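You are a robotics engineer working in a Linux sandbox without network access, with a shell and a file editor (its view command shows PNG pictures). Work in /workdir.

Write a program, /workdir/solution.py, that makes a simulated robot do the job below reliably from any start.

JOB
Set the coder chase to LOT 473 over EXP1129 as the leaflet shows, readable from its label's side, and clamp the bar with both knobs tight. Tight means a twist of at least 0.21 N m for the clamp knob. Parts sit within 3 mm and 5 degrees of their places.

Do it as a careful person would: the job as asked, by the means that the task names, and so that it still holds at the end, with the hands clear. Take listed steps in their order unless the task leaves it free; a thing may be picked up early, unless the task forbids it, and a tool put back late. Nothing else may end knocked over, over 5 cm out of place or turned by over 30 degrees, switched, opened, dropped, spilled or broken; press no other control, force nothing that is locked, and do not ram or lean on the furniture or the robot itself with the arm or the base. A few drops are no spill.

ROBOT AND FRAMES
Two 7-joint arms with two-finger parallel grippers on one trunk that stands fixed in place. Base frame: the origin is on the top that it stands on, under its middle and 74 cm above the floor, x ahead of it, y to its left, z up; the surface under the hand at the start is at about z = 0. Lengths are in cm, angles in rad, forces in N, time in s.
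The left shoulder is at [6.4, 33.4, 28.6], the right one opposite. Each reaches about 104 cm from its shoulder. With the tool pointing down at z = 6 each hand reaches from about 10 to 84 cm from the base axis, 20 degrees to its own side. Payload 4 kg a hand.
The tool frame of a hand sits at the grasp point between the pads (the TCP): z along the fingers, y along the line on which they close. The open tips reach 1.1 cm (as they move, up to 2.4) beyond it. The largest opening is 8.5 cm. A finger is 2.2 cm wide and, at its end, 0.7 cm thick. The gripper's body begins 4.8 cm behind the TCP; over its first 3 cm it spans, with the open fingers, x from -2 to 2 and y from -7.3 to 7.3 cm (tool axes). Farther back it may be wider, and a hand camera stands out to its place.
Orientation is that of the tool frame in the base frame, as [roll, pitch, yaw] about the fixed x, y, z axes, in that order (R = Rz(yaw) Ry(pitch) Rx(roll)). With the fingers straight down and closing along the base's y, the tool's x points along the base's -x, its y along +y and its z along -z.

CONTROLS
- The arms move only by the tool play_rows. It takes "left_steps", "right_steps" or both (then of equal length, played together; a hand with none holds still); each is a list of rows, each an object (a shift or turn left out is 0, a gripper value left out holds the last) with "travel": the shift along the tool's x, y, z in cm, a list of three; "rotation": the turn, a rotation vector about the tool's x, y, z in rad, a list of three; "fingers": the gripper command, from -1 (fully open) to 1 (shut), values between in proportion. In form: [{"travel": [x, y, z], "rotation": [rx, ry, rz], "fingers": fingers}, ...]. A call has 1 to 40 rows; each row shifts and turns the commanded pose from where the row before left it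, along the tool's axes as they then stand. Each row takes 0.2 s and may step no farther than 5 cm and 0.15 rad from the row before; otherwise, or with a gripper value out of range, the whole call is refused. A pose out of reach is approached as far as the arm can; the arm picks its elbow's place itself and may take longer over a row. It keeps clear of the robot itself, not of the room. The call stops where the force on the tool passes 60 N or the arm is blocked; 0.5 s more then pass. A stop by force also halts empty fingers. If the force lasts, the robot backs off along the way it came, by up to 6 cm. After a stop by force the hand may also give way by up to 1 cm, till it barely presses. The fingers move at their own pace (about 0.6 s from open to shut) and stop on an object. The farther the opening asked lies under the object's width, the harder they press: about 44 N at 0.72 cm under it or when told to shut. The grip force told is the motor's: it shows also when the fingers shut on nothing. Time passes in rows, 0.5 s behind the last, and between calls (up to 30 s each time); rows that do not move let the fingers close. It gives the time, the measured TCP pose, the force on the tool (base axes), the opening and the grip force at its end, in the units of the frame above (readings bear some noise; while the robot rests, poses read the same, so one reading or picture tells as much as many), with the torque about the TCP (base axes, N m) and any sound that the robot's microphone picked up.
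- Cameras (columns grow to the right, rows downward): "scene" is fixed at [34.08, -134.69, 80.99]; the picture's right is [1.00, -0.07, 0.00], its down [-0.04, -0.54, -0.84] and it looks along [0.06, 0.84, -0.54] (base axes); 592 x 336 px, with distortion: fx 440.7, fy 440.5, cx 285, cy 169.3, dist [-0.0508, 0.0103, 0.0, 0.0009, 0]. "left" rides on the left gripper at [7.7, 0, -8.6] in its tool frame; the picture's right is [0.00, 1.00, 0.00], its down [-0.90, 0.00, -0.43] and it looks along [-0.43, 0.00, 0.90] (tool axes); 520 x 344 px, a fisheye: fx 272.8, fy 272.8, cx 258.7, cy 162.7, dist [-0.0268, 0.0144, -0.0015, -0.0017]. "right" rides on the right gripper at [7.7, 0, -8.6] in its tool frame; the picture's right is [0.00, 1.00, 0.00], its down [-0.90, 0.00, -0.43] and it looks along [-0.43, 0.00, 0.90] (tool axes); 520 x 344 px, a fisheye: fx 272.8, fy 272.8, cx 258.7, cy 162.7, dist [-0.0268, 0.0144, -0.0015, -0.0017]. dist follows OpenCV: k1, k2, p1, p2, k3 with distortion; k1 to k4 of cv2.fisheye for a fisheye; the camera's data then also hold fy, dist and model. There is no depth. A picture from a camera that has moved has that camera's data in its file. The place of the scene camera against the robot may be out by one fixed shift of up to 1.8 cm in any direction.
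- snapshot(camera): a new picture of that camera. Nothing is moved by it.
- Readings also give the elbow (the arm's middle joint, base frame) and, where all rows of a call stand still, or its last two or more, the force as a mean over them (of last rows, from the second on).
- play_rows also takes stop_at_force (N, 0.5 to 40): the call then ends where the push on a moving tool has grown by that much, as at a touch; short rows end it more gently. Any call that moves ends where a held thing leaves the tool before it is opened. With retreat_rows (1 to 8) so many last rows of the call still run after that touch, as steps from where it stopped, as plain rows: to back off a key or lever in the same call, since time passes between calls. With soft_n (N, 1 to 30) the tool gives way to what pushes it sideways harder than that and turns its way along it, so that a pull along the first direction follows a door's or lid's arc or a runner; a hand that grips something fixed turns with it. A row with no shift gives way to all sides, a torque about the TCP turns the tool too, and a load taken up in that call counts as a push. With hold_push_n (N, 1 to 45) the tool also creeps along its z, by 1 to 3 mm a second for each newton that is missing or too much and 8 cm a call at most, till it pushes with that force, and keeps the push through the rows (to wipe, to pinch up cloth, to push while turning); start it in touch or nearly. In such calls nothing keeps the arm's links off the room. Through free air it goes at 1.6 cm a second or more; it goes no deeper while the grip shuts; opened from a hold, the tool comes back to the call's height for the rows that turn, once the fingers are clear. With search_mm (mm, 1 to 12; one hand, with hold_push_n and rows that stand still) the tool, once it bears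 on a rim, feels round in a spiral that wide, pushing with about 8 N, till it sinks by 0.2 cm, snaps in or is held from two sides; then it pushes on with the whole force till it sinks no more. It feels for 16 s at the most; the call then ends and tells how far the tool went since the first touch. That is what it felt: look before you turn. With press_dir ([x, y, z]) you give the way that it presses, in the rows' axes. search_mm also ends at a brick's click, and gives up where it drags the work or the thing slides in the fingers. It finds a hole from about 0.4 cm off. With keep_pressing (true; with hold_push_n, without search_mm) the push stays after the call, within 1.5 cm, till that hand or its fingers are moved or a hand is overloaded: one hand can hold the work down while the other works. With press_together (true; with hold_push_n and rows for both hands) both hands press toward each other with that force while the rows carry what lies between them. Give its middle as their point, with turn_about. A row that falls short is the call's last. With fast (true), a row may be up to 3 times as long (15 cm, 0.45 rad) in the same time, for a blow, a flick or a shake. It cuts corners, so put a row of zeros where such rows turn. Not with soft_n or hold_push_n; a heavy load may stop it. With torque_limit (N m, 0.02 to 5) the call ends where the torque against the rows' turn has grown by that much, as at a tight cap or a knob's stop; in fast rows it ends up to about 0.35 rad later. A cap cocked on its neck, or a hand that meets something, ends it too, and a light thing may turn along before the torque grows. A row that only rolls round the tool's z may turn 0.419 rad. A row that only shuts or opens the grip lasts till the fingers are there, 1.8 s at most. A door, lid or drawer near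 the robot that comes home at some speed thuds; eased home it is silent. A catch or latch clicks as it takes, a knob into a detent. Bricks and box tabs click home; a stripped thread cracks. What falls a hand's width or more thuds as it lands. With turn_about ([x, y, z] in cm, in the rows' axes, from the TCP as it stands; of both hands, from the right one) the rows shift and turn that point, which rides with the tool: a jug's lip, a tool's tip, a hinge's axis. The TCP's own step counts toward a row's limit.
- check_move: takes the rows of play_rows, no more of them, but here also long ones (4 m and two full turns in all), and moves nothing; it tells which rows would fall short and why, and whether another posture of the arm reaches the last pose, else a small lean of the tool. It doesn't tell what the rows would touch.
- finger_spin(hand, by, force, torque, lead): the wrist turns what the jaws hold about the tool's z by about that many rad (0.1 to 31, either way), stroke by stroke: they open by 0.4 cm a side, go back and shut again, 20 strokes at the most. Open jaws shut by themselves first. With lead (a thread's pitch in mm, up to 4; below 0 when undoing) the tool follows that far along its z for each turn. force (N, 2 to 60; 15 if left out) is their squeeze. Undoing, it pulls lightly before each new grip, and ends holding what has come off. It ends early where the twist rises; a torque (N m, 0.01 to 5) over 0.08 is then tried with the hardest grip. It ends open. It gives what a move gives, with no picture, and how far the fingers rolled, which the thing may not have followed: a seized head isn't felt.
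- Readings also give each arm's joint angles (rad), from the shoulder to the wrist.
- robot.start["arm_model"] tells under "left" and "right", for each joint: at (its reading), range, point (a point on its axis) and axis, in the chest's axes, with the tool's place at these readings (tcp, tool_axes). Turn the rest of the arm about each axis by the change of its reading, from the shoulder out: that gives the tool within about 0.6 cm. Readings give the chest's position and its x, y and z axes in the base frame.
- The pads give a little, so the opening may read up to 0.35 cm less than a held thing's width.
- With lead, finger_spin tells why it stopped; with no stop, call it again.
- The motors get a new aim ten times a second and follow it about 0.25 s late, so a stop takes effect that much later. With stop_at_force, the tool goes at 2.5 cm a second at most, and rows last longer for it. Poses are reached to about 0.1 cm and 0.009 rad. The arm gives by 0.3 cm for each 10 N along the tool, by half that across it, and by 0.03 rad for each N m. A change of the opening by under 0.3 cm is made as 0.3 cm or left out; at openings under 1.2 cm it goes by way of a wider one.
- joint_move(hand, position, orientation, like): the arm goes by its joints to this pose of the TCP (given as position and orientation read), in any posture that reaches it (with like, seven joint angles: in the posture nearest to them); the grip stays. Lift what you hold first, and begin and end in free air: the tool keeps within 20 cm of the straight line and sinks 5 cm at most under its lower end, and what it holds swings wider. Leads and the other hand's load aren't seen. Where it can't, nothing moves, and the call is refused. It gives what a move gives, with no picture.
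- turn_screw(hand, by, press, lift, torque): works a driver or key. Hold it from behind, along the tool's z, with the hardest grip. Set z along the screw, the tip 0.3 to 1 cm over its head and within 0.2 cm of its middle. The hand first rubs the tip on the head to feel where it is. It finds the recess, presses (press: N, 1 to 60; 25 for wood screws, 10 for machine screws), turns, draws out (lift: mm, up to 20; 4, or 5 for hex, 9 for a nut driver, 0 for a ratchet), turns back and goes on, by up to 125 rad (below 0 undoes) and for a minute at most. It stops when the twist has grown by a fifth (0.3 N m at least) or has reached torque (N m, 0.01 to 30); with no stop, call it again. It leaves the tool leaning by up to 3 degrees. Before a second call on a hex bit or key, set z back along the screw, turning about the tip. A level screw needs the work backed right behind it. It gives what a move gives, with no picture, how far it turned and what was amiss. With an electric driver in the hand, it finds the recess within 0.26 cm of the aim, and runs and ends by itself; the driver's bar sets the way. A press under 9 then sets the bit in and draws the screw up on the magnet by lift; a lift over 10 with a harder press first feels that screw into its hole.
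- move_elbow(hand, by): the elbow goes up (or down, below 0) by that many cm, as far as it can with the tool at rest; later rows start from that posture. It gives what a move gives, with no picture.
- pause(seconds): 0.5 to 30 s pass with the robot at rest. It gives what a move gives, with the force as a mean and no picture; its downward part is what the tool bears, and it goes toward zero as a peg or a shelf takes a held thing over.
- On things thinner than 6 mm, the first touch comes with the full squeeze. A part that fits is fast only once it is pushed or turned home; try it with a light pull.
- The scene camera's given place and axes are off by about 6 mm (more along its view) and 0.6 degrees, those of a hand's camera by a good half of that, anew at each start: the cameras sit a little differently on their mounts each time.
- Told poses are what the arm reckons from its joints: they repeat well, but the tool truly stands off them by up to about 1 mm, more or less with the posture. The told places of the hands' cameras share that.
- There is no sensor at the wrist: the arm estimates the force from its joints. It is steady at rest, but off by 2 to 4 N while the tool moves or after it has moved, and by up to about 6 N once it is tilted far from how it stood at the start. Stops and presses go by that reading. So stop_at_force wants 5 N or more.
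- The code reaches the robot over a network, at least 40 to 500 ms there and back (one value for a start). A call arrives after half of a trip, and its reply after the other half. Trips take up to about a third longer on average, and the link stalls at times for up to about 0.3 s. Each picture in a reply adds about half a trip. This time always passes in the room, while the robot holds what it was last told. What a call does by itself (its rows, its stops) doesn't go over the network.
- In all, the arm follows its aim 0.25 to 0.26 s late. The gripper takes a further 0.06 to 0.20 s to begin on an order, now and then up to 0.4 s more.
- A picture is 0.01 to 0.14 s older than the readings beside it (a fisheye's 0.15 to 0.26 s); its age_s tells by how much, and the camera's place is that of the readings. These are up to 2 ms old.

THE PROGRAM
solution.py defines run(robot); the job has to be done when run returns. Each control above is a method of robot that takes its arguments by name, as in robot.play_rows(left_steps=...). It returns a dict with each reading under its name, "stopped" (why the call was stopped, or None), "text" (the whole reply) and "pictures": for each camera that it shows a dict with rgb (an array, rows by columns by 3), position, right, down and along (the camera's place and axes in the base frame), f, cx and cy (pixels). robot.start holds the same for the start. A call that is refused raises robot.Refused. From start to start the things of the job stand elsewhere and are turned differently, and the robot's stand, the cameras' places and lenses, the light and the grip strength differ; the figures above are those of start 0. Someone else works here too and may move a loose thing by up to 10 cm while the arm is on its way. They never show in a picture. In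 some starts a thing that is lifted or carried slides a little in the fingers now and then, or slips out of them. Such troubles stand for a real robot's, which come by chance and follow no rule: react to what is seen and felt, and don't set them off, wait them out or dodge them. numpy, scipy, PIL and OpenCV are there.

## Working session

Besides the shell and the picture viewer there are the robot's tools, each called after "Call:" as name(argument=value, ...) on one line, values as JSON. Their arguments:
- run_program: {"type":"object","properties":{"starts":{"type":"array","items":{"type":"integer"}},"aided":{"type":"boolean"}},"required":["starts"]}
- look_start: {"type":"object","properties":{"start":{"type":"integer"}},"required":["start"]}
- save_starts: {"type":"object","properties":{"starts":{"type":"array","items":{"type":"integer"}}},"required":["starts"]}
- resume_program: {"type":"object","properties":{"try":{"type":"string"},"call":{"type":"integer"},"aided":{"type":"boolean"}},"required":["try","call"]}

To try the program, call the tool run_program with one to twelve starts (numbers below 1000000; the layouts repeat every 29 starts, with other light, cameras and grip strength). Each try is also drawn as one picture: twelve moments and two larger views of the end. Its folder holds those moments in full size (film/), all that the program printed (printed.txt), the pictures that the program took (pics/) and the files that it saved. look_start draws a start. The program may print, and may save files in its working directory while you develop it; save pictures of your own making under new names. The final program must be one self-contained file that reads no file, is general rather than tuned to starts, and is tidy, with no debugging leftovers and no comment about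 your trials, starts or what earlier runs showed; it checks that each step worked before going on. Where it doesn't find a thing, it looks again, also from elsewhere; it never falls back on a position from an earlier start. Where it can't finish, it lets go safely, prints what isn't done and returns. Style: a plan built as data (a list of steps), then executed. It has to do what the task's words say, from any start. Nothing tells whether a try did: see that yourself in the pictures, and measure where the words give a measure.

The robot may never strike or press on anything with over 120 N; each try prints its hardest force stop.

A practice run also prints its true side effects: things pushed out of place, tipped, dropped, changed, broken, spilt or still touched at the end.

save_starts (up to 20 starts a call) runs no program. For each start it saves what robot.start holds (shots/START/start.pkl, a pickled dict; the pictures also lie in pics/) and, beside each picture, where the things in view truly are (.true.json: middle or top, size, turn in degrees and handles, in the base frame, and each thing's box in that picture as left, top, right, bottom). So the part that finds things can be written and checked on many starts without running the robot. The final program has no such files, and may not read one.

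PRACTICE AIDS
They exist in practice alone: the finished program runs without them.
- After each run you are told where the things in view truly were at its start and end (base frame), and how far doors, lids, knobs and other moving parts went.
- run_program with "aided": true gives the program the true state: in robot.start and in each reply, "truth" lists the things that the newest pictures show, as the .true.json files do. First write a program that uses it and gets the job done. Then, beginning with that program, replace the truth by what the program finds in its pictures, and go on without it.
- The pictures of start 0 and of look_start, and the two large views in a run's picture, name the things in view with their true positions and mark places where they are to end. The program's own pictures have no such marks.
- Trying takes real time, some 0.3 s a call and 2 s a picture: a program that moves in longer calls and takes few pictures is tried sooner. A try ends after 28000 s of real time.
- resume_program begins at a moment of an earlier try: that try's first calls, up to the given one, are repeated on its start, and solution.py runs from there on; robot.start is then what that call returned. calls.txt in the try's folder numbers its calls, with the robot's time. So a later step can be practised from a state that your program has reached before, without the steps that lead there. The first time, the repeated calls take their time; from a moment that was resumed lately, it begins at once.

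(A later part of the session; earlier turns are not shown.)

```bash
cd /workdir; cat dev/p5*.py
```

```text
# ---------------------------------------------------------------- the parts
# Each part's pose has its origin in the middle of its top face.  The chase's x runs along its rows and its label
# lies toward -y; a block's sign stands upright toward +y.

CHASE_HALF, CHASE_TOP = (12.03, 5.25), 2.7
PITCH, ROW_OFFSET, POCKET_HALF = 2.25, 2.6, (0.76, 0.95)
LABEL_Y, LABEL_HALF = -4.52, (4.44, 0.45)
STUD_X, SHOULDER, STUD_TIP = 10.2, 1.5, 4.0
HEAD_HALF, HEAD_HEIGHT, TYPE_HEIGHT = (1.0, 1.4), 1.5, 3.8
BAR_HALF, BAR_HEIGHT, BAR_HOLE = (11.8, 1.5), 1.0, 0.4
KNOB_RADIUS, KNOB_HEIGHT, KNOB_BORE = 1.6, 1.9, 0.55
HEIGHTS = {"type": TYPE_HEIGHT, "bar": BAR_HEIGHT, "knob": KNOB_HEIGHT}
POCKETS = [(row, column) for row in (0, 1) for column in range(7)]

# The white signs, as strokes through points (x, y, x, y, ...) on the top face, in 0.1 mm.  F, 5 and 8 are spare type.
UNDERLINE = (-55, -92, 55, -92)
SIGNS = {
    "L": [(-39, 75, -41, -50, 42, -50)],
    "O": [(-15, 72, -44, 48, -51, -2, -32, -42, 7, -53, 41, -33, 52, 16, 39, 57, 9, 72)],
    "T": [(-51, 71, 51, 71), (0, 71, 0, -53)],
    "E": [(44, 71, -46, 72, -47, -50, 49, -50), (-40, 12, 38, 11)],
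    "X": [(-42, 74, 45, -52), (40, 74, -46, -54)],
    "P": [(-44, -54, -47, 71, 18, 70, 44, 56, 45, 20, 20, 1, -40, 0)],
    "F": [(44, 74, -40, 72, -37, -54), (-36, 4, 42, 4)],
    "1": [(-38, 54, 3, 74, 0, -40), (-38, -51, 38, -51)],
    "2": [(-34, 49, -20, 67, 9, 71, 34, 59, 35, 26, -23, -25, -38, -52, 41, -51)],
    "3": [(-35, 51, -16, 70, 23, 67, 37, 45, 17, 11, -4, 10, 15, 11, 41, -20, 27, -48, -13, -52, -38, -31)],
    "4": [(25, -52, 23, 81, -51, -19, 46, -23)],
    "5": [(35, 73, -29, 74, -34, 15, 12, 25, 36, 11, 40, -28, 17, -50, -16, -50, -37, -32)],
    "7": [(-39, 70, 41, 70, -5, -12, -14, -54)],
    "8": [(-21, 19, -39, 57, -23, 78, 10, 82, 35, 65, 24, 22, -19, 21, -40, -13, -28, -37, 0, -50, 30, -40, 43, -10,
           19, 22)],
    "9": [(41, 10, -14, -1, -34, 16, -33, 55, -9, 71, 19, 68, 35, 48, 37, -21, 18, -48, -12, -52, -32, -39)],
}
STROKE, UNDERLINE_STROKE = 0.148, 0.097


@dataclass(eq=False)
class Part:
    kind: str
    pose: np.ndarray
    sign: str = ""
    match: float = 0.0
    sharpness: float = 0.0
    placed: bool = False
    look: np.ndarray = None

    def __str__(self):
        return f"the {self.kind} {self.sign}".strip()

    def likes(self, pose):
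        """The poses at which it is just as it is at the given one."""
        count = {"type": 1, "bar": 2, "knob": 12}[self.kind]
        return [pose @ flat(0, 0, 2 * math.pi * i / count) for i in range(count)]

    def boxes(self):
        """Its shape, in its own axes."""
        own = np.eye(4)
        if self.kind == "type":
            return [box(own, (-HEAD_HALF[0], -HEAD_HALF[1], -HEAD_HEIGHT), (*HEAD_HALF, 0)),
                    box(own, (-0.78, -0.98, -TYPE_HEIGHT), (0.78, 0.98, -HEAD_HEIGHT))]
        if self.kind == "bar":
            return [box(own, (-BAR_HALF[0], -BAR_HALF[1], -BAR_HEIGHT), (*BAR_HALF, 0))]
        if self.kind == "knob":
            return [box(flat(0, 0, yaw), (-1.4, -0.8, -KNOB_HEIGHT), (1.4, 0.8, 0)) for yaw in (0, 1.05, 2.1)]
        return [box(own, (-CHASE_HALF[0], -CHASE_HALF[1], -CHASE_TOP), (*CHASE_HALF, -0.02)),
                *(box(own, (x - 0.6, -0.6, 0), (x + 0.6, 0.6, STUD_TIP)) for x in (-STUD_X, STUD_X))]

    def solids(self):
        return [Box(self.pose @ b.pose, b.half) for b in self.boxes()]

    def face(self):
        """Points spread over the middle of its top."""
        return apply(self.pose, lattice(span(0.8, 0.2), span(0.8, 0.2)).reshape(-1, 3))

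    def balls(self, pose):
        """Balls (x, y, z, radius) that cover it while it is carried at that pose."""
        if self.kind == "type":
            balls = np.array([(0, y, -0.8, 1.25) for y in (-0.55, 0.55)] + [(0, 0, -2.7, 1.1)])
        elif self.kind == "bar":
            balls = np.array([(x, y, -0.4, 0.75) for x in span(11.2, 1.4) for y in (-0.85, 0.85)])
        else:
            balls = np.array([(0.7 * math.cos(a), 0.7 * math.sin(a), -0.95, 0.95) for a in span(2.4, 1.2)])
        return np.c_[apply(pose, balls[:, :3]), balls[:, 3]]


def pocket_place(pocket):
    """Where a block's top is when it sits in that pocket, in the chase's axes; row 0 is the upper line."""
    row, column = pocket
    return frame(((column - 3) * PITCH, ROW_OFFSET * (1 - 2 * row), HEAD_HEIGHT))


# ---------------------------------------------------------------- finding the parts

FACE = lattice(span(1.6, 0.05), span(1.6, 0.05))


def stroke_cover(stroke, half_width):
    points = np.reshape(stroke, (-1, 2)) / 100
    distance = np.min([rod((*a, 0), (*b, 0), half_width).distance(FACE) for a, b in zip(points, points[1:])], axis=0)
    return np.clip(0.5 - distance / 0.05, 0, 1)


SIGN_IMAGES = {sign: np.max([stroke_cover(s, STROKE) for s in strokes] + [stroke_cover(UNDERLINE, UNDERLINE_STROKE)],
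                            axis=0).astype(np.float32) for sign, strokes in SIGNS.items()}


def normalised(rows):
    rows = rows - rows.mean(axis=-1, keepdims=True)
    return rows / (np.linalg.norm(rows, axis=-1, keepdims=True) + 1e-6)


def sign_bank():
    """Every sign at every 10 degrees, as rows to be compared with a round patch."""
    disc = np.linalg.norm(FACE[::2, ::2], axis=-1) < 1.32
    names, rows = [], []
    for (sign, image), degrees in itertools.product(SIGN_IMAGES.items(), range(0, 360, 10)):
        turned = cv2.warpAffine(blur(image, 2.6), cv2.getRotationMatrix2D((32, 32), -degrees, 1), image.shape)
        names.append((sign, math.radians(degrees)))
        rows.append(turned[::2, ::2][disc])
    return disc, names, normalised(np.array(rows))


def face_look(picture, pose):
    """The picture's values at the points of FACE."""
    pixels = np.moveaxis(picture.project(apply(pose, FACE)), -1, 0)
    return map_coordinates(picture.rgb[..., 1], pixels[::-1], float, order=1, mode="nearest")


def fit_sign(picture, pose, sign, spread, look=None, starts=((0, 0, 0),)):
    """The pose near the given one at which the sign best matches the picture, and how well it does (up to 1).

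    Gloss and shadows on the face don't count.  look is the same face from an earlier picture, if there is one; where
    that shows the block to be just where it was, the pose stays.
    """
    spread = np.array(spread, float)
    used = within(FACE[..., 0], FACE[..., 1], HEAD_HALF[0] - 0.15, HEAD_HALF[1] - 0.2) > 0.5
    used &= np.indices(used.shape).sum(axis=0) % 2 == 0
    seen = picture.sees(apply(pose, FACE[used]))
    if seen.mean() < 0.6:
        return pose, 0.0
    known = look is not None
    if not known:
        look = blur(SIGN_IMAGES[sign], 0.6 + 17 * np.linalg.norm(pose[:3, 3] - picture.eye) / picture.focal[0])
    points, look = FACE[used][seen], look[used][seen]
    x, y = points[:, :2].T
    shades = [x ** i * y ** j for i in range(4) for j in range(4 - i)]
    basis = np.linalg.qr(np.array(shades + [look, look * x, look * y]).T)[0]
    shading, strokes = basis[:, :len(shades)], basis[:, len(shades):]

    def unexplained(values):
        pixels = picture.project(apply(nudged(pose, values * spread), points))
        shown = map_coordinates(picture.rgb[..., 1], pixels.T[::-1], float, order=1, mode="nearest")
        shown = normalised(shown - shading @ (shown @ shading))
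        return shown - strokes @ (shown @ strokes) * (shown @ look > 0)

    values = min((np.r_[start / (spread[:3] + 1e-9), 0, 0, 0] for start in starts),
                 key=lambda v: np.linalg.norm(unexplained(v)))
    values = refine(lambda v: 70 * unexplained(v), values)
    stayed, moved = (math.sqrt(max(1 - np.linalg.norm(unexplained(v)) ** 2, 0)) for v in (np.zeros(6), values))
    return (pose, stayed) if known and stayed > moved - 0.01 else (nudged(pose, values * spread), moved)


def read_block(picture, spot, bank):
    """The standing block whose sign shows at about that spot."""
    disc, names, rows = bank
    patch = picture.at(picture.rgb[..., 1].copy(), lattice(span(2.4, 0.1), span(2.4, 0.1)) + spot)
    strokes = cv2.morphologyEx(patch, cv2.MORPH_TOPHAT, cv2.getStructuringElement(cv2.MORPH_ELLIPSE, (9, 9)))
    windows = np.lib.stride_tricks.sliding_window_view(strokes[3:-3, 3:-3], disc.shape)
    scores = normalised(windows[..., disc]) @ rows.T
    red = np.median(picture.at(picture.blue, lattice(span(0.8, 0.1), span(0.8, 0.1)) + spot)) < -0.5
    scores[..., [sign.isalpha() != red for sign, _ in names]] = -1
    tried, best = [], Part("type", frame(spot))
    for index in np.argsort(-scores.max(axis=(0, 1)))[:40]:
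        sign, yaw = names[index]
        row, column = np.unravel_index(scores[..., index].argmax(), scores.shape[:2])
        if len(tried) == 4 or scores[row, column, index] < 0.5:
            break
        if not any(sign == s and abs(wrap(yaw - y)) < 0.6 for s, y in tried):
            tried.append((sign, yaw))
            start = flat(spot[0] + 0.1 * (column - 5), spot[1] + 0.1 * (row - 5), yaw, spot[2])
            pose, match = fit_sign(picture, start, sign, (0.3, 0.3, 0, 0, 0, 0.2))
            if match > best.match:
                best = Part("type", pose, sign, match, picture.sharpness(spot))
    return best


def area_in_view(picture, z, step, reach=42):
    """A lattice at that height round the point below the camera."""
    return lattice(span(reach, step) + picture.eye[0], span(reach, step) + picture.eye[1], z)


def peaks(values, points, least, gap):
    """The points at which the values are highest within the gap, best first."""
    size = 2 * round(gap / (points[0, 1, 0] - points[0, 0, 0])) + 1
    top = (values >= cv2.dilate(values, np.ones((size, size), np.uint8))) & (values > least)
    return points[top][np.argsort(-values[top])]


def find_blocks(picture, bank):
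    """The standing blocks that a picture shows: a bright spot of fine strokes, not blue, within a darker rim."""
    points = area_in_view(picture, TYPE_HEIGHT, 0.15, min(42, 1.4 * picture.eye[2]))
    light = picture.at(picture.light, points)
    spot = blur(light, 3.0) - blur(light, 6.0)
    strokes = blur(np.maximum(light - blur(light, 2.0), 0), 3.0)
    likely = np.sqrt(np.maximum(spot * strokes, 0)) * (blur(picture.at(picture.blue, points), 3.0) < -0.1)
    spots = peaks(likely * (picture.sharpness(points) > 4.5), points, 0.03, 1.0)
    spots = [spot for spot in spots[:120] if picture.sees(spot + lattice((-1.1, 1.1), (-1.1, 1.1))).all()]
    return [block for block in (read_block(picture, spot, bank) for spot in spots[:40]) if block.match > 0.86]


def chase_outlines(filled):
    pockets = [side for pocket in POCKETS if pocket not in filled
               for side in rectangle(*pocket_place(pocket)[:2, 3], 0, *POCKET_HALF)]
    return [Outline.of("light", pockets, 0.4, 0.06), Outline.of("blue", rectangle(0, 0, 0, *CHASE_HALF), 0.8, 0.025, rim=True),
            Outline.of("blue", rectangle(0, LABEL_Y, 0, *LABEL_HALF, 0.15), 0.6, 0.04, -1)]


def find_chase(pictures):
    """The chase by its two rows of dark pockets or heads on a grey plate, and how well it shows (100 is plainly)."""
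    points = REACHED + CHASE_TOP * UP

    def dark(picture):
        return np.clip(picture.at(blur(picture.light, 9) - picture.light, points), -0.3, 0.3)

    def grey(picture):
        return np.abs(picture.at(picture.blue, points) + 0.3) < 0.18

    def plate(x, y, yaw):
        rows, top = within(x, np.abs(y) - ROW_OFFSET, 3.5 * PITCH, POCKET_HALF[1]), within(x, y, *CHASE_HALF)
        around = within(x, y, CHASE_HALF[0] + 1.5, CHASE_HALF[1] + 1.5)
        return 4 * (rows - top * rows.sum() / top.sum()), 0.5 * (2 * top - around - rows)
    plate.radius = 15.5

    layers = [mosaic(pictures, points, feature)[0] for feature in (dark, grey)]
    score, pose = best_matches(layers, plate, points, np.radians(np.arange(0, 180, 2)))[0]
    return label_in_front(pictures, raised(pose, CHASE_TOP)), score


def label_in_front(pictures, pose):
    """The chase's pose, turned half round if its blue label shows on the other side."""
    def blueness(way):
        strip = apply(way, lattice(span(LABEL_HALF[0], 0.2), span(0.8, 0.2) + LABEL_Y))
        return mosaic(pictures, strip, lambda p: np.clip(p.at(p.blue, strip) - 0.08, 0, 0.2))[0].mean()

    return max((pose @ flat(0, 0, yaw) for yaw in (0, math.pi)), key=blueness)


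BAR_RIM = Outline.of("blue", rectangle(0, 0, 0, *BAR_HALF), 0.7, 0.02, rim=True)
BAR_EDGES = Outline.of("light", rectangle(0, 0, 0, *BAR_HALF), 0.5, 0.03, 0, rim=True)
BAR_HOLES = Outline.of("light", circle(-STUD_X, 0, 0, BAR_HOLE) + circle(STUD_X, 0, 0, BAR_HOLE), 1, 0.04)


def find_bar(pictures, also):
    """The bar: a grey strip of its size on the blue top."""
    points = REACHED + BAR_HEIGHT * UP

    def grey(picture):
        return 2.0 * ((np.abs(picture.at(picture.blue, points) + 0.3) < 0.18) & (picture.at(picture.light, points) > -0.5)) - 1

    def strip(x, y, yaw):
        return [2 * within(x, y, *BAR_HALF) - within(x, y, BAR_HALF[0] + 1.5, BAR_HALF[1] + 1.3)]
    strip.radius = 14

    layer = mosaic(pictures, points, grey, also)[0]
    score, pose = best_matches([layer], strip, points, np.radians(np.arange(0, 180, 2)))[0]
    return raised(pose, BAR_HEIGHT), score


KNOB_BRASS = Outline.of("blue", circle(0, 0, 0, KNOB_BORE, 24), 1, 0.05)


def fit_knob(picture, pose, spread, starts):
    """The pose near the given one at which the knob's brass bore meets the picture, and how well it does."""
    ring = np.array([corner for corner, _ in circle(0, 0, 0, 1.0)])
    blue = [picture.at(picture.blue, apply(pose, np.array(starts)[:, None] + ring * radius)).mean(axis=1)
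            for radius in (0.15, 0.4, 0.8)]
    start = starts[np.argmax(2 * blue[2] - blue[0] - blue[1])]
    pose, met = fit_outlines([picture], pose @ frame(start), [KNOB_BRASS], spread, (0.25, 0.15))
    return pose, met[0]


def find_knobs(picture, also):
    """The knobs that a picture shows: round spots of a deeper blue than the bench's, with a brass bore."""
    points = area_in_view(picture, KNOB_HEIGHT - 0.4, 0.2, min(42, 1.4 * picture.eye[2]))
    deep = picture.at(picture.blue, points) > 0.25
    starts, knobs = lattice(span(1, 0.1), span(1, 0.1)).reshape(-1, 3), []
    for spot in peaks(blur(deep, 4.0) * (picture.sharpness(points) > 3.5), points, 0.45, 2.0):
        if picture.sees(spot + lattice((-1, 1), (-1, 1)), also).all():
            pose, match = fit_knob(picture, frame((*spot[:2], KNOB_HEIGHT)), (0.3, 0.3, 0, 0, 0, 0), starts)
            knobs.append(Part("knob", pose, "", match, picture.sharpness(spot)))
    return knobs


def fit_part(picture, part, pose, spread):
    """The part's pose in a picture from close by, and whether it truly shows there.

    spread says how far the given pose may be off along and about the part's own axes.
    """
    steps = [span(2.5 * s, 0.15) if s > 0.12 else [0] for s in spread[:3]]
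    starts = list(itertools.product(*steps))
    if part.kind == "type":
        pose, match = fit_sign(picture, pose, part.sign, spread, part.look, starts)
    elif part.kind == "knob":
        pose, match = fit_knob(picture, pose, spread, starts)
    else:
        reaches = [reach for reach in (1.2, 0.6, 0.3, 0.15) if reach <= 2 * max(spread[1], spread[2] / 2, 0.15)]
        pose, met = fit_outlines([picture], pose, [BAR_RIM, BAR_EDGES, BAR_HOLES], spread, reaches)
        D('  bar met', met)  #D
        match = max(met[:2])
    D('  fit', part.kind, part.sign, match)  #D
    return pose, match > {"type": 0.85, "knob": 0.55, "bar": 0.65}[part.kind]
```

```bash
cd /workdir; cat dev/p6*.py dev/p7*.py
```

```text
# ---------------------------------------------------------------- moving a hand

TRAVEL_FLOOR, HOVER = 7.4, 8.0
NO_BALLS = np.zeros((0, 4))


def finger_command(opening):
    return float(np.clip(1 - 2 * opening / FULL_OPENING, -1, 1))


def rows_along(start, tools, pace):
    """Rows from the start through poses that lie close together; pace is the share of the longest allowed step."""
    def size(a, b):
        return max(np.divide(apart(a, b), (4.6, 0.14))) / pace

    rows, at = [], start
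    for tool, later in zip(tools, [*tools[1:], None]):
        if later is None or size(at, later) > 1:
            count = math.ceil(size(at, tool) + 1e-9)
            stops = [at] + [between(at, tool, (i + 1) / count) for i in range(count)]
            rows += [{"travel": step[:3, 3].tolist(), "rotation": turn_vector(step[:3, :3]).tolist()}
                     for step in (inverse(a) @ b for a, b in zip(stops, stops[1:]))]
            at = tool
    return rows


def way_out(tool, rise=0.0):
    """Poses from a grip up to where the hand may travel: straight up by rise, then back along the fingers."""
    back = (HOVER - rise) / max(-tool[2, 2], 0.5)
    return np.array([raised(tool, z) for z in np.arange(0, rise, 0.75)]
                    + [raised(tool, rise) @ frame((0, 0, -z)) for z in np.linspace(0, back, 9)])


class Hand:
    """One arm with its gripper, its camera and the part that it holds."""

    def __init__(self, cell, name):
        self.cell, self.name, self.robot = cell, name, cell.robot
        self.arm = Arm(name, cell.robot.start)
        camera = Picture(cell.robot.start["pictures"][name], [])
        self.camera = inverse(self.tool) @ camera.told
        self.mount, self.calibrated = np.eye(4), False
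        self.tint, self.last_picture = None, camera
        self.rest, self.failures = None, []
        self.berth, self.load, self.held_at = None, None, None

    def reading(self, key):
        return np.array(self.cell.readings[f"{self.name}_{key}"], float)

    @property
    def other(self):
        return next(hand for hand in self.cell.hands if hand is not self)

    @property
    def tool(self):
        return frame(self.reading("position"), Rotation.from_euler("xyz", self.reading("orientation")).as_rotvec())

    @property
    def opening(self):
        return float(self.reading("gripper_width"))

    @property
    def polar(self):
        """The tool's polar values, with the spin counted the way the last joint is wound."""
        values, wound = self.arm.polar(self.tool), -self.arm.signs[6] * self.reading("joint angles")[6]
        values[3] = wound + wrap(values[3] - wound)
        return values

    def solids(self, tool=None):
        """The arm and hand as they stand, or as they would with the tool at that pose."""
        elbow = self.reading("elbow") if tool is None else self.arm.posture(tool[None])[1][0]
        tool = self.tool if tool is None else tool
        return self.arm.solids(tool, elbow) + [box(tool, (-2.2, -7.3, -10), (2.2, 7.3, 2)),
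                                               box(tool, (-6.5, -5, -19), (10, 5, -8))]

    def blockers(self, tool, opening):
        """What hides things from the hand's own camera."""
        return [*self.cell.fixtures, *self.arm.column(), *self.other.arm.column(), *finger_boxes(tool, opening)]

    def slack(self, tools, opening, load=NO_BALLS, among=None, other=None):
        """How much room each tool pose has to spare; below zero it is too close to something or out of reach.

        A travelling hand stays above all that is low.  One that works among low solids keeps clear of each.
        Unless its solids are given, the other arm is taken to rest.
        """
        _, elbows, wrists, joint_room = self.arm.posture(tools)
        balls = np.vstack([hand_balls(opening), load])
        centres = tools[:, None, :3, 3] + balls[:, :3] @ tools[:, :3, :3].transpose(0, 2, 1)
        links, link_radii = self.arm.link_balls(elbows, wrists)
        own = len(balls) - len(load)
        margin = 1.0 if among is None else 0.0
        gaps = [20 * joint_room] + [(solid.distance(centres) - balls[:, 3]).min(axis=1) - 1 - margin
                                    for solid in self.arm.column()]
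        other = self.other.solids(self.other.rest) if other is None else other
        for solid, keep in [(s, 0.8) for s in self.cell.fixtures + other[:2]] + [(s, 2.0) for s in other[2:]]:
            gaps.append((solid.distance(centres) - balls[:, 3]).min(axis=1) - keep - margin)
            gaps.append((solid.distance(links) - link_radii).min(axis=1) - keep + 0.3)
        if among is None:
            gaps.append((centres[..., 2] - balls[:, 3]).min(axis=1) - TRAVEL_FLOOR)
        else:
            gaps.append((centres[:, :own, 2] - balls[:own, 3]).min(axis=1) - 0.1)
            gaps += [(solid.distance(centres) - balls[:, 3]).min(axis=1) - 0.25 for solid in among]
        return np.min(gaps, axis=0)

    def shunned(self, tool):
        """What speaks against a pose because the hand has failed to get to one like it."""
        return 4.0 * sum(max(np.divide(apart(tool, failed), (3, 0.1))) < 1 for failed in self.failures)

    def load_balls(self):
        return NO_BALLS if self.load is None else self.load.balls(self.held_at)

    def route(self, goal, opening):
        """A short way to the goal through free air, as tool poses; the hand swings round its shoulder."""
        other, load = self.other.solids(), self.load_balls()

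        def slack(tools):
            return self.slack(tools, opening, load, other=other)

        ends = np.array([self.polar, self.arm.polar(goal)])
        least = min(slack(np.array([self.tool, goal])).min(), 0) - 0.15
        if slack(self.arm.sweep(*ends)).min() > least:
            return self.arm.sweep(*ends)
        dice = np.random.default_rng(0)
        near = ends[dice.integers(0, 2, (300, 6)), np.arange(6)]
        near += dice.normal(0, 1, near.shape) * (0.3, 8, 8, 0.8, 0.1, 0.1) * dice.random((300, 1)) + (0, 0, 4, 0, 0, 0)
        far = dice.uniform((-2.2, 30, 16, -2.8, 0, 0), (2.2, 60, 42, 2.8, 0, 0), (150, 6))
        nodes = np.vstack([near, far])
        tools = self.arm.from_polar(nodes)
        nodes = np.vstack([ends, nodes[(slack(tools) > 0.3) & (np.abs(nodes[:, 3]) < 3) & (self.arm.slant(tools) > 0.1)]])
        costs = np.linalg.norm((nodes[:, None] - nodes) * (50, 1, 1, 25, 30, 30), axis=-1)
        queue, done, tests = [(costs[0, n] + costs[n, 1], costs[0, n], n, [0]) for n in range(2, len(nodes))], {0}, 0
        heapq.heapify(queue)
        while queue and tests < 1500:
            _, cost, node, path = heapq.heappop(queue)
            if node in done:
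                continue
            tests += 1
            if slack(self.arm.sweep(nodes[path[-1]], nodes[node])).min() <= least:
                continue
            path = path + [node]
            if node == 1:
                return np.concatenate([self.arm.sweep(nodes[a], nodes[b]) for a, b in zip(path, path[1:])])
            done.add(node)
            for n in set(range(1, len(nodes))) - done:
                total = cost + costs[node, n] + 5
                heapq.heappush(queue, (total + 2 * costs[n, 1], total, n, path))
        raise Trouble(f"no free way for the {self.name} hand")

    def call(self, control, **arguments):
        try:
            self.cell.readings = reply = getattr(self.robot, control)(**arguments)
        except self.robot.Refused as refusal:
            raise Trouble(f"{control} was refused: {refusal}") from refusal
        if self.load is not None:
            self.load.pose = self.tool @ self.held_at
            if self.opening < self.berth.grip.width - 0.7:
                part, self.load = self.load, None
                self.cell.forget(part)
                raise Trouble(f"{part} slipped out of the fingers")
        return reply

    def play(self, rows, **options):
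        return self.call("play_rows", **{f"{self.name}_steps": rows}, **options)

    def follow(self, tools, pace=1.0, opening=None):
        """Moves through poses in free air, after the robot has confirmed that it reaches them."""
        tools = list(tools)
        while tools:
            count = len(tools)
            while len(rows_along(self.tool, tools[:count], pace)) > 38:
                count = count * 3 // 4
            rows, tools = rows_along(self.tool, tools[:count], pace) + [{}], tools[count:]
            verdict = self.robot.check_move(**{f"{self.name}_steps": rows})["text"]
            if "fall short" in verdict:
                raise Trouble(verdict)
            if opening is not None:
                rows[0]["fingers"] = finger_command(opening)
            stopped = self.play(rows)["stopped"]
            if stopped:
                raise Trouble(f"the {self.name} hand was stopped: {stopped}")

    def feel(self, tools, force=8.0):
        """Moves slowly through poses; tells whether it got to the last without touching anything."""
        stopped = self.play(rows_along(self.tool, list(tools), 0.25) + [{}], stop_at_force=force)["stopped"]
        D('feel', six(inverse(tools[-1]) @ self.tool), self.reading("contact_force"))  #D
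        return not stopped and apart(self.tool, tools[-1])[0] < 0.45

    def travel(self, goal, opening=None):
        """Goes to a pose above the parts, with the other arm out of the way."""
        if self.rest is not goal:
            self.other.withdraw()
            self.cell.busy = self
        try:
            self.follow(self.route(goal, max(self.opening, opening or 0)), opening=opening)
        except Trouble:
            self.failures.append(goal)
            raise
        self.straighten()

    def straighten(self):
        """Takes up the plain posture with the elbow on top; the tool has to be high in free air."""
        (plain,), (elbow,), _, _ = self.arm.posture(self.tool[None])
        D('posture', self.name, self.reading("joint angles")[:3], plain[:3], np.linalg.norm(elbow - self.reading("elbow")))  #D
        if np.linalg.norm(elbow - self.reading("elbow")) > 5:
            self.call("move_elbow", hand=self.name, by=15)
        if np.abs(plain - self.reading("joint angles"))[:3].max() > 0.7:
            with contextlib.suppress(self.robot.Refused):
                self.cell.readings = self.robot.joint_move(
                    hand=self.name, position=self.reading("position").tolist(),
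                    orientation=self.reading("orientation").tolist(), like=plain.tolist())

    def withdraw(self):
        if max(np.divide(apart(self.tool, self.rest), (2, 0.2))) > 1:
            self.travel(self.rest)

    def set_fingers(self, opening):
        self.play([{"fingers": finger_command(opening)}])

    def leave(self):
        """Goes up from its berth, the way that has room, to where it may travel."""
        top = self.berth.way_in()[0][2, 3]
        if self.tool[2, 3] < top - 0.5:
            way = way_out(self.tool, self.berth.rise)
            self.follow(way[1:max(np.count_nonzero(way[:, 2, 3] < top + 0.3), 2)], 0.5)

    def let_go(self):
        self.load = None
        self.set_fingers(self.berth.opening)
        self.leave()

    def picture(self):
        data = self.robot.snapshot(camera=self.name)["pictures"][self.name]
        blockers = self.blockers(self.tool, self.opening) + self.other.solids() + self.solids()[2:4]
        self.last_picture = picture = Picture(data, blockers, self.tint)
        picture.pose = picture.told @ self.mount
        picture.tool = picture.told @ inverse(self.camera)
        return picture

    def preview(self, tool, opening):
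        """A stand-in for the picture from that pose, to tell what it would show."""
        picture = copy.copy(self.last_picture)
        picture.pose, picture.blockers = tool @ self.camera, self.blockers(tool, opening)
        return picture


# ---------------------------------------------------------------- knowing where things are

NEEDED = collections.Counter([*"LOT473EXP1129", "bar", "knob", "knob"])
READABLE = 6.5


def aimed(spot, yaw, lean, distance, camera):
    """The tool pose that shows the spot above the fingers, at that distance from the camera."""
    tool = pointing_down(0, 0, 0, yaw, lean)
    return shifted(tool, spot - apply(tool @ camera, np.array([0, -0.15, 0.99]) * distance))


class Cell:
    """The robot and what it knows of the bench."""

    def __init__(self, robot):
        self.robot, self.readings = robot, robot.start
        self.fixtures, self.trays, self.parts, self.pictures = list(MAST), [], [], []
        self.leaflet, self.top, self.chase = None, None, Part("chase", np.eye(4))
        self.filled, self.last_seen, self.busy = {}, {}, None
        self.bank = sign_bank()
        self.hands = [Hand(self, name) for name in ("left", "right")]

    def loose(self):
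        return [p for p in self.parts if not p.placed and p is not self.chase
                and all(p is not hand.load for hand in self.hands)]

    def low_solids(self, near, without=(), reach=26):
        """The solids of the trays and parts round a pose."""
        solids = self.trays + [solid for part in self.parts if part not in without for solid in part.solids()]
        return [solid for solid in solids if solid.distance(near[:3, 3]) < reach]

    def scene_picture(self, data):
        return Picture(data, self.fixtures + [solid for hand in self.hands for solid in hand.solids()])

    def look_round(self):
        """Both hands draw in, rise and turn; that shows the leaflet, the wall, the trays and the bench's top."""
        pictures = [self.scene_picture(self.robot.start["pictures"]["scene"])]
        for hand in self.hands:
            here = hand.polar
            hand.follow(hand.arm.sweep(here, np.array([here[0], 33, 38, math.copysign(2.1, here[3]), 0, 0])))
            hand.straighten()
        pictures.append(self.scene_picture(self.robot.snapshot(camera="scene")["pictures"]["scene"]))
        for hand in self.hands:
            own, step = [hand.picture()], hand.polar * (0, 0, 0, -1, 0, 0)
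            for _ in range(2):
                hand.follow(hand.arm.sweep(hand.polar, hand.polar + step))
                own.append(hand.picture())
            hand.tint = np.median([picture.tint for picture in own])
            pictures += own
        self.leaflet, score = find_leaflet(pictures)
        if score < 0.1:
            raise Trouble("the leaflet is not in sight")
        for picture in pictures:
            picture.blockers += leaflet_solids(self.leaflet)
        wall = find_wall(pictures, self.leaflet)
        self.fixtures = MAST + leaflet_solids(self.leaflet) + [box(wall, (-200, 0, -10), (200, 50, 200))]
        half = np.array([*TRAY_HALF, 0]) + 0.4
        self.trays = [box(tray, -half, (*half[:2], TRAY_TOP)) for tray in find_trays(pictures)]
        self.top = mosaic(pictures, REACHED, lambda p: bench_shows(p, REACHED))[0] > 0.5
        self.pictures = pictures
        self.choose_rests()

    def choose_rests(self):
        """Each arm rests high, drawn in and swung away from the parts as far as the wall lets it."""
        middle = apply(self.leaflet, (0, -22, 0))
        for hand in self.hands:
            way, options = middle - hand.arm.shoulder, []
            for side in (-1, 1):
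                swings = side * np.arange(0, 2.2, 0.1)
                tools = hand.arm.from_polar(np.array([(math.atan2(way[1], way[0]) + swing, 41, 41, 0, 0, 0)
                                                      for swing in swings]))
                room = np.minimum.accumulate(hand.slack(tools, FULL_OPENING, other=[]))
                clear = np.linalg.norm((tools[:, :3, 3] - hand.other.arm.shoulder)[:, :2], axis=1)
                options += zip(20 * np.minimum(room, 2) + np.minimum(clear, 88) - 5 * np.abs(swings), tools)
            hand.rest = max(options, key=lambda option: option[0])[1]

    def view(self, targets, weights, spots, distance, hands=None, avoid=()):
        """Takes a picture from where a hand sees most of the targets sharply; avoid lists yaws already used."""
        sharp = 0.7 * self.hands[0].last_picture.focal[0] / distance
        options = []
        for hand in hands or self.hands:
            views = list(itertools.product(spots, np.arange(0, 2 * math.pi, math.pi / 8), (0.0, 0.3, 0.7, -0.35)))
            tools = np.array([aimed(*view, distance, hand.camera) for view in views])
            free = (hand.slack(tools, hand.opening, hand.load_balls()) > 0.5) & (hand.arm.slant(tools) > 0.08)
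            here = hand.polar
            for (_, yaw, lean), tool in zip(itertools.compress(views, free), tools[free]):
                picture = hand.preview(tool, hand.opening)
                gain = weights @ (picture.sees(targets) * np.clip(picture.sharpness(targets) / sharp, 0, 1) ** 4)
                effort = np.linalg.norm((hand.arm.polar(tool) - here) * (40, 1, 1, 25, 0, 0)) + 150 * abs(lean - 0.1)
                fresh = min([abs(wrap(yaw - used)) for used in avoid] + [2.0]) / 2
                options.append((gain * fresh / (1 + effort / 400), hand, tool))
        for worth, hand, tool in sorted(options, key=lambda option: -option[0])[:12]:
            with contextlib.suppress(Trouble):
                if worth > 0:
                    hand.travel(tool)
                    return hand.picture()
        raise Trouble("no camera gets a view")

    def forget(self, part):
        """The part is not where it was thought to be; older pictures would mislead the search for it."""
        D('forget', str(part), xyy(part.pose))  #D
        if part in self.parts:
            self.parts.remove(part)
        self.last_seen[part.sign or part.kind], self.pictures = part.pose, []

    def take_in(self, picture):
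        """Notes and returns the blocks and knobs that a picture shows; forgets parts where it shows the bare bench."""
        fixed = self.trays + [solid for part in self.parts if part not in self.loose() for solid in part.solids()]
        for part in self.loose():
            face = part.face()
            if (picture.sharpness(face).min() > 5 and picture.sees(face, fixed).all()
                    and bench_shows(picture, face).all() and np.ptp(picture.at(picture.light, face)) < 0.25):
                self.forget(part)
        shown = []
        for seen in find_blocks(picture, self.bank) + find_knobs(picture, fixed):
            foot = seen.pose[:3, 3] * (1, 1, 0.6)
            if any(tray.distance(foot) < 0 for tray in self.trays):
                seen.sign = "spare"
            elif any(solid.distance(foot) < 0.4 for solid in fixed + self.fixtures):
                continue
            same = [p for p in self.loose() if p.kind == seen.kind and apart(p.pose, seen.pose)[0] < 1.9]
            if not same:
                D('new', seen.kind, seen.sign, xyy(seen.pose), seen.match, seen.sharpness)  #D
                self.parts.append(seen)
            elif same[0] not in shown and seen.sharpness > min(same[0].sharpness, READABLE):
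                if seen.kind == "knob":
                    seen.pose[:3, :3] = same[0].pose[:3, :3]
                vars(same[0]).update(vars(seen))
            shown += same[:1] or [seen]
        return shown

    def lacking(self):
        return NEEDED - collections.Counter(part.sign or part.kind for part in self.parts)

    def spot_plates(self):
        """Tells the chase and the bar, where they are not known, from all the latest pictures together."""
        if self.pictures and self.chase not in self.parts:
            pose, score = find_chase(self.pictures)
            D('chase', xyy(pose), score)  #D
            if score > 70:
                self.move_chase(pose)
                self.parts = [part for part in self.parts if part.placed
                              or self.chase.solids()[0].distance(part.pose[:3, 3] * (1, 1, 0)) > 0] + [self.chase]
        if self.pictures and self.chase in self.parts and self.lacking()["bar"]:
            pose, score = find_bar(self.pictures, self.chase.solids() + self.trays)
            D('bar', xyy(pose), score)  #D
            if score > 80:
                self.parts.append(Part("bar", pose))

    def search(self, found, near=None):
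        """Looks over the bench from close by, from a spot outward, until found() holds."""
        points = apply(self.leaflet, lattice(span(57, 3), np.arange(-57, 12, 3), TYPE_HEIGHT)).reshape(-1, 3)
        points = points[np.all([solid.distance(points) > 1 for solid in self.fixtures + self.trays], axis=0)]
        centre = apply(self.leaflet, (0, -20, 0)) if near is None else near[:3, 3]
        away = np.linalg.norm(points - centre, axis=1)
        weights = 1 / (1 + (away / (40 if near is None else 12)) ** 4)
        on_top = cv2.morphologyEx(self.top.astype(np.uint8), cv2.MORPH_CLOSE, np.ones((41, 41), np.uint8))
        weights *= 0.05 + on_top[lattice_index(REACHED, points)]
        crowd = np.exp(-(np.linalg.norm(points[:, None] - points, axis=-1) / 10) ** 2)
        for _ in range(24):
            self.spot_plates()
            if found():
                return True
            spots = points[np.argsort(-crowd @ weights)[[0, 6]]]
            try:
                picture = self.view(points, weights, spots, 30)
            except Trouble:
                weights *= 1 - crowd[np.argmax(crowd @ weights)]
                continue
            self.pictures = self.pictures[-20:] + [picture]
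            if self.chase in self.parts:
                self.take_in(picture)
            weights *= np.where(picture.sees(points) & (picture.sharpness(points) > READABLE), 0.03, 1.0)
        return found()

    def on_chase(self):
        """What stands up from the chase, in the chase's axes."""
        return self.chase.boxes()[1:] + [Box(inverse(self.chase.pose) @ solid.pose, solid.half)
                                         for part in self.parts if part.placed for solid in part.solids()]

    def fit_chase(self, picture):
        """Corrects the chase's pose, and that of what is set in it, from a picture taken above it."""
        pose, met = fit_outlines([picture], self.chase.pose, chase_outlines(self.filled),
                                 (0.3, 0.3, 0.02, 0.001, 0.001, 0.02), (0.5, 0.25, 0.15), self.on_chase())
        D('chase fit', six(inverse(self.chase.pose) @ pose), met)  #D
        if met[:2].sum() < (1.1 if len(self.filled) < 8 else 0.55):
            self.forget(self.chase)
            raise Trouble("the chase is not where it was")
        self.move_chase(pose)

    def move_chase(self, pose):
        for part in self.parts:
            if part.placed:
                part.pose = pose @ inverse(self.chase.pose) @ part.pose
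        self.chase.pose = pose

    def calibrate(self, hand):
        """Finds how the hand's camera truly sits on its mount, from pictures of the chase from all round."""
        targets = apply(self.chase.pose, lattice(span(12, 2), span(5, 2.5))).reshape(-1, 3)
        pictures = []
        for x, distance in ((-4, 27), (4, 27), (0, 21), (0, 24)):
            used = [yaw_of(picture.tool) for picture in pictures]
            pictures.append(self.view(targets, np.ones(len(targets)), apply(self.chase.pose, [(x, 0, 0)]), distance,
                                      [hand], used))
        pose = self.chase.pose if self.filled else label_in_front(pictures, self.chase.pose)
        mount, pose, met = fit_mount(pictures, pose, chase_outlines(self.filled), self.on_chase())
        D('mount', hand.name, six(mount), six(pose), met)  #D
        if met < 0.5:
            self.forget(self.chase)
            raise Trouble("the chase is not where it was")
        hand.mount, hand.calibrated = mount, True
        self.move_chase(pose)
```

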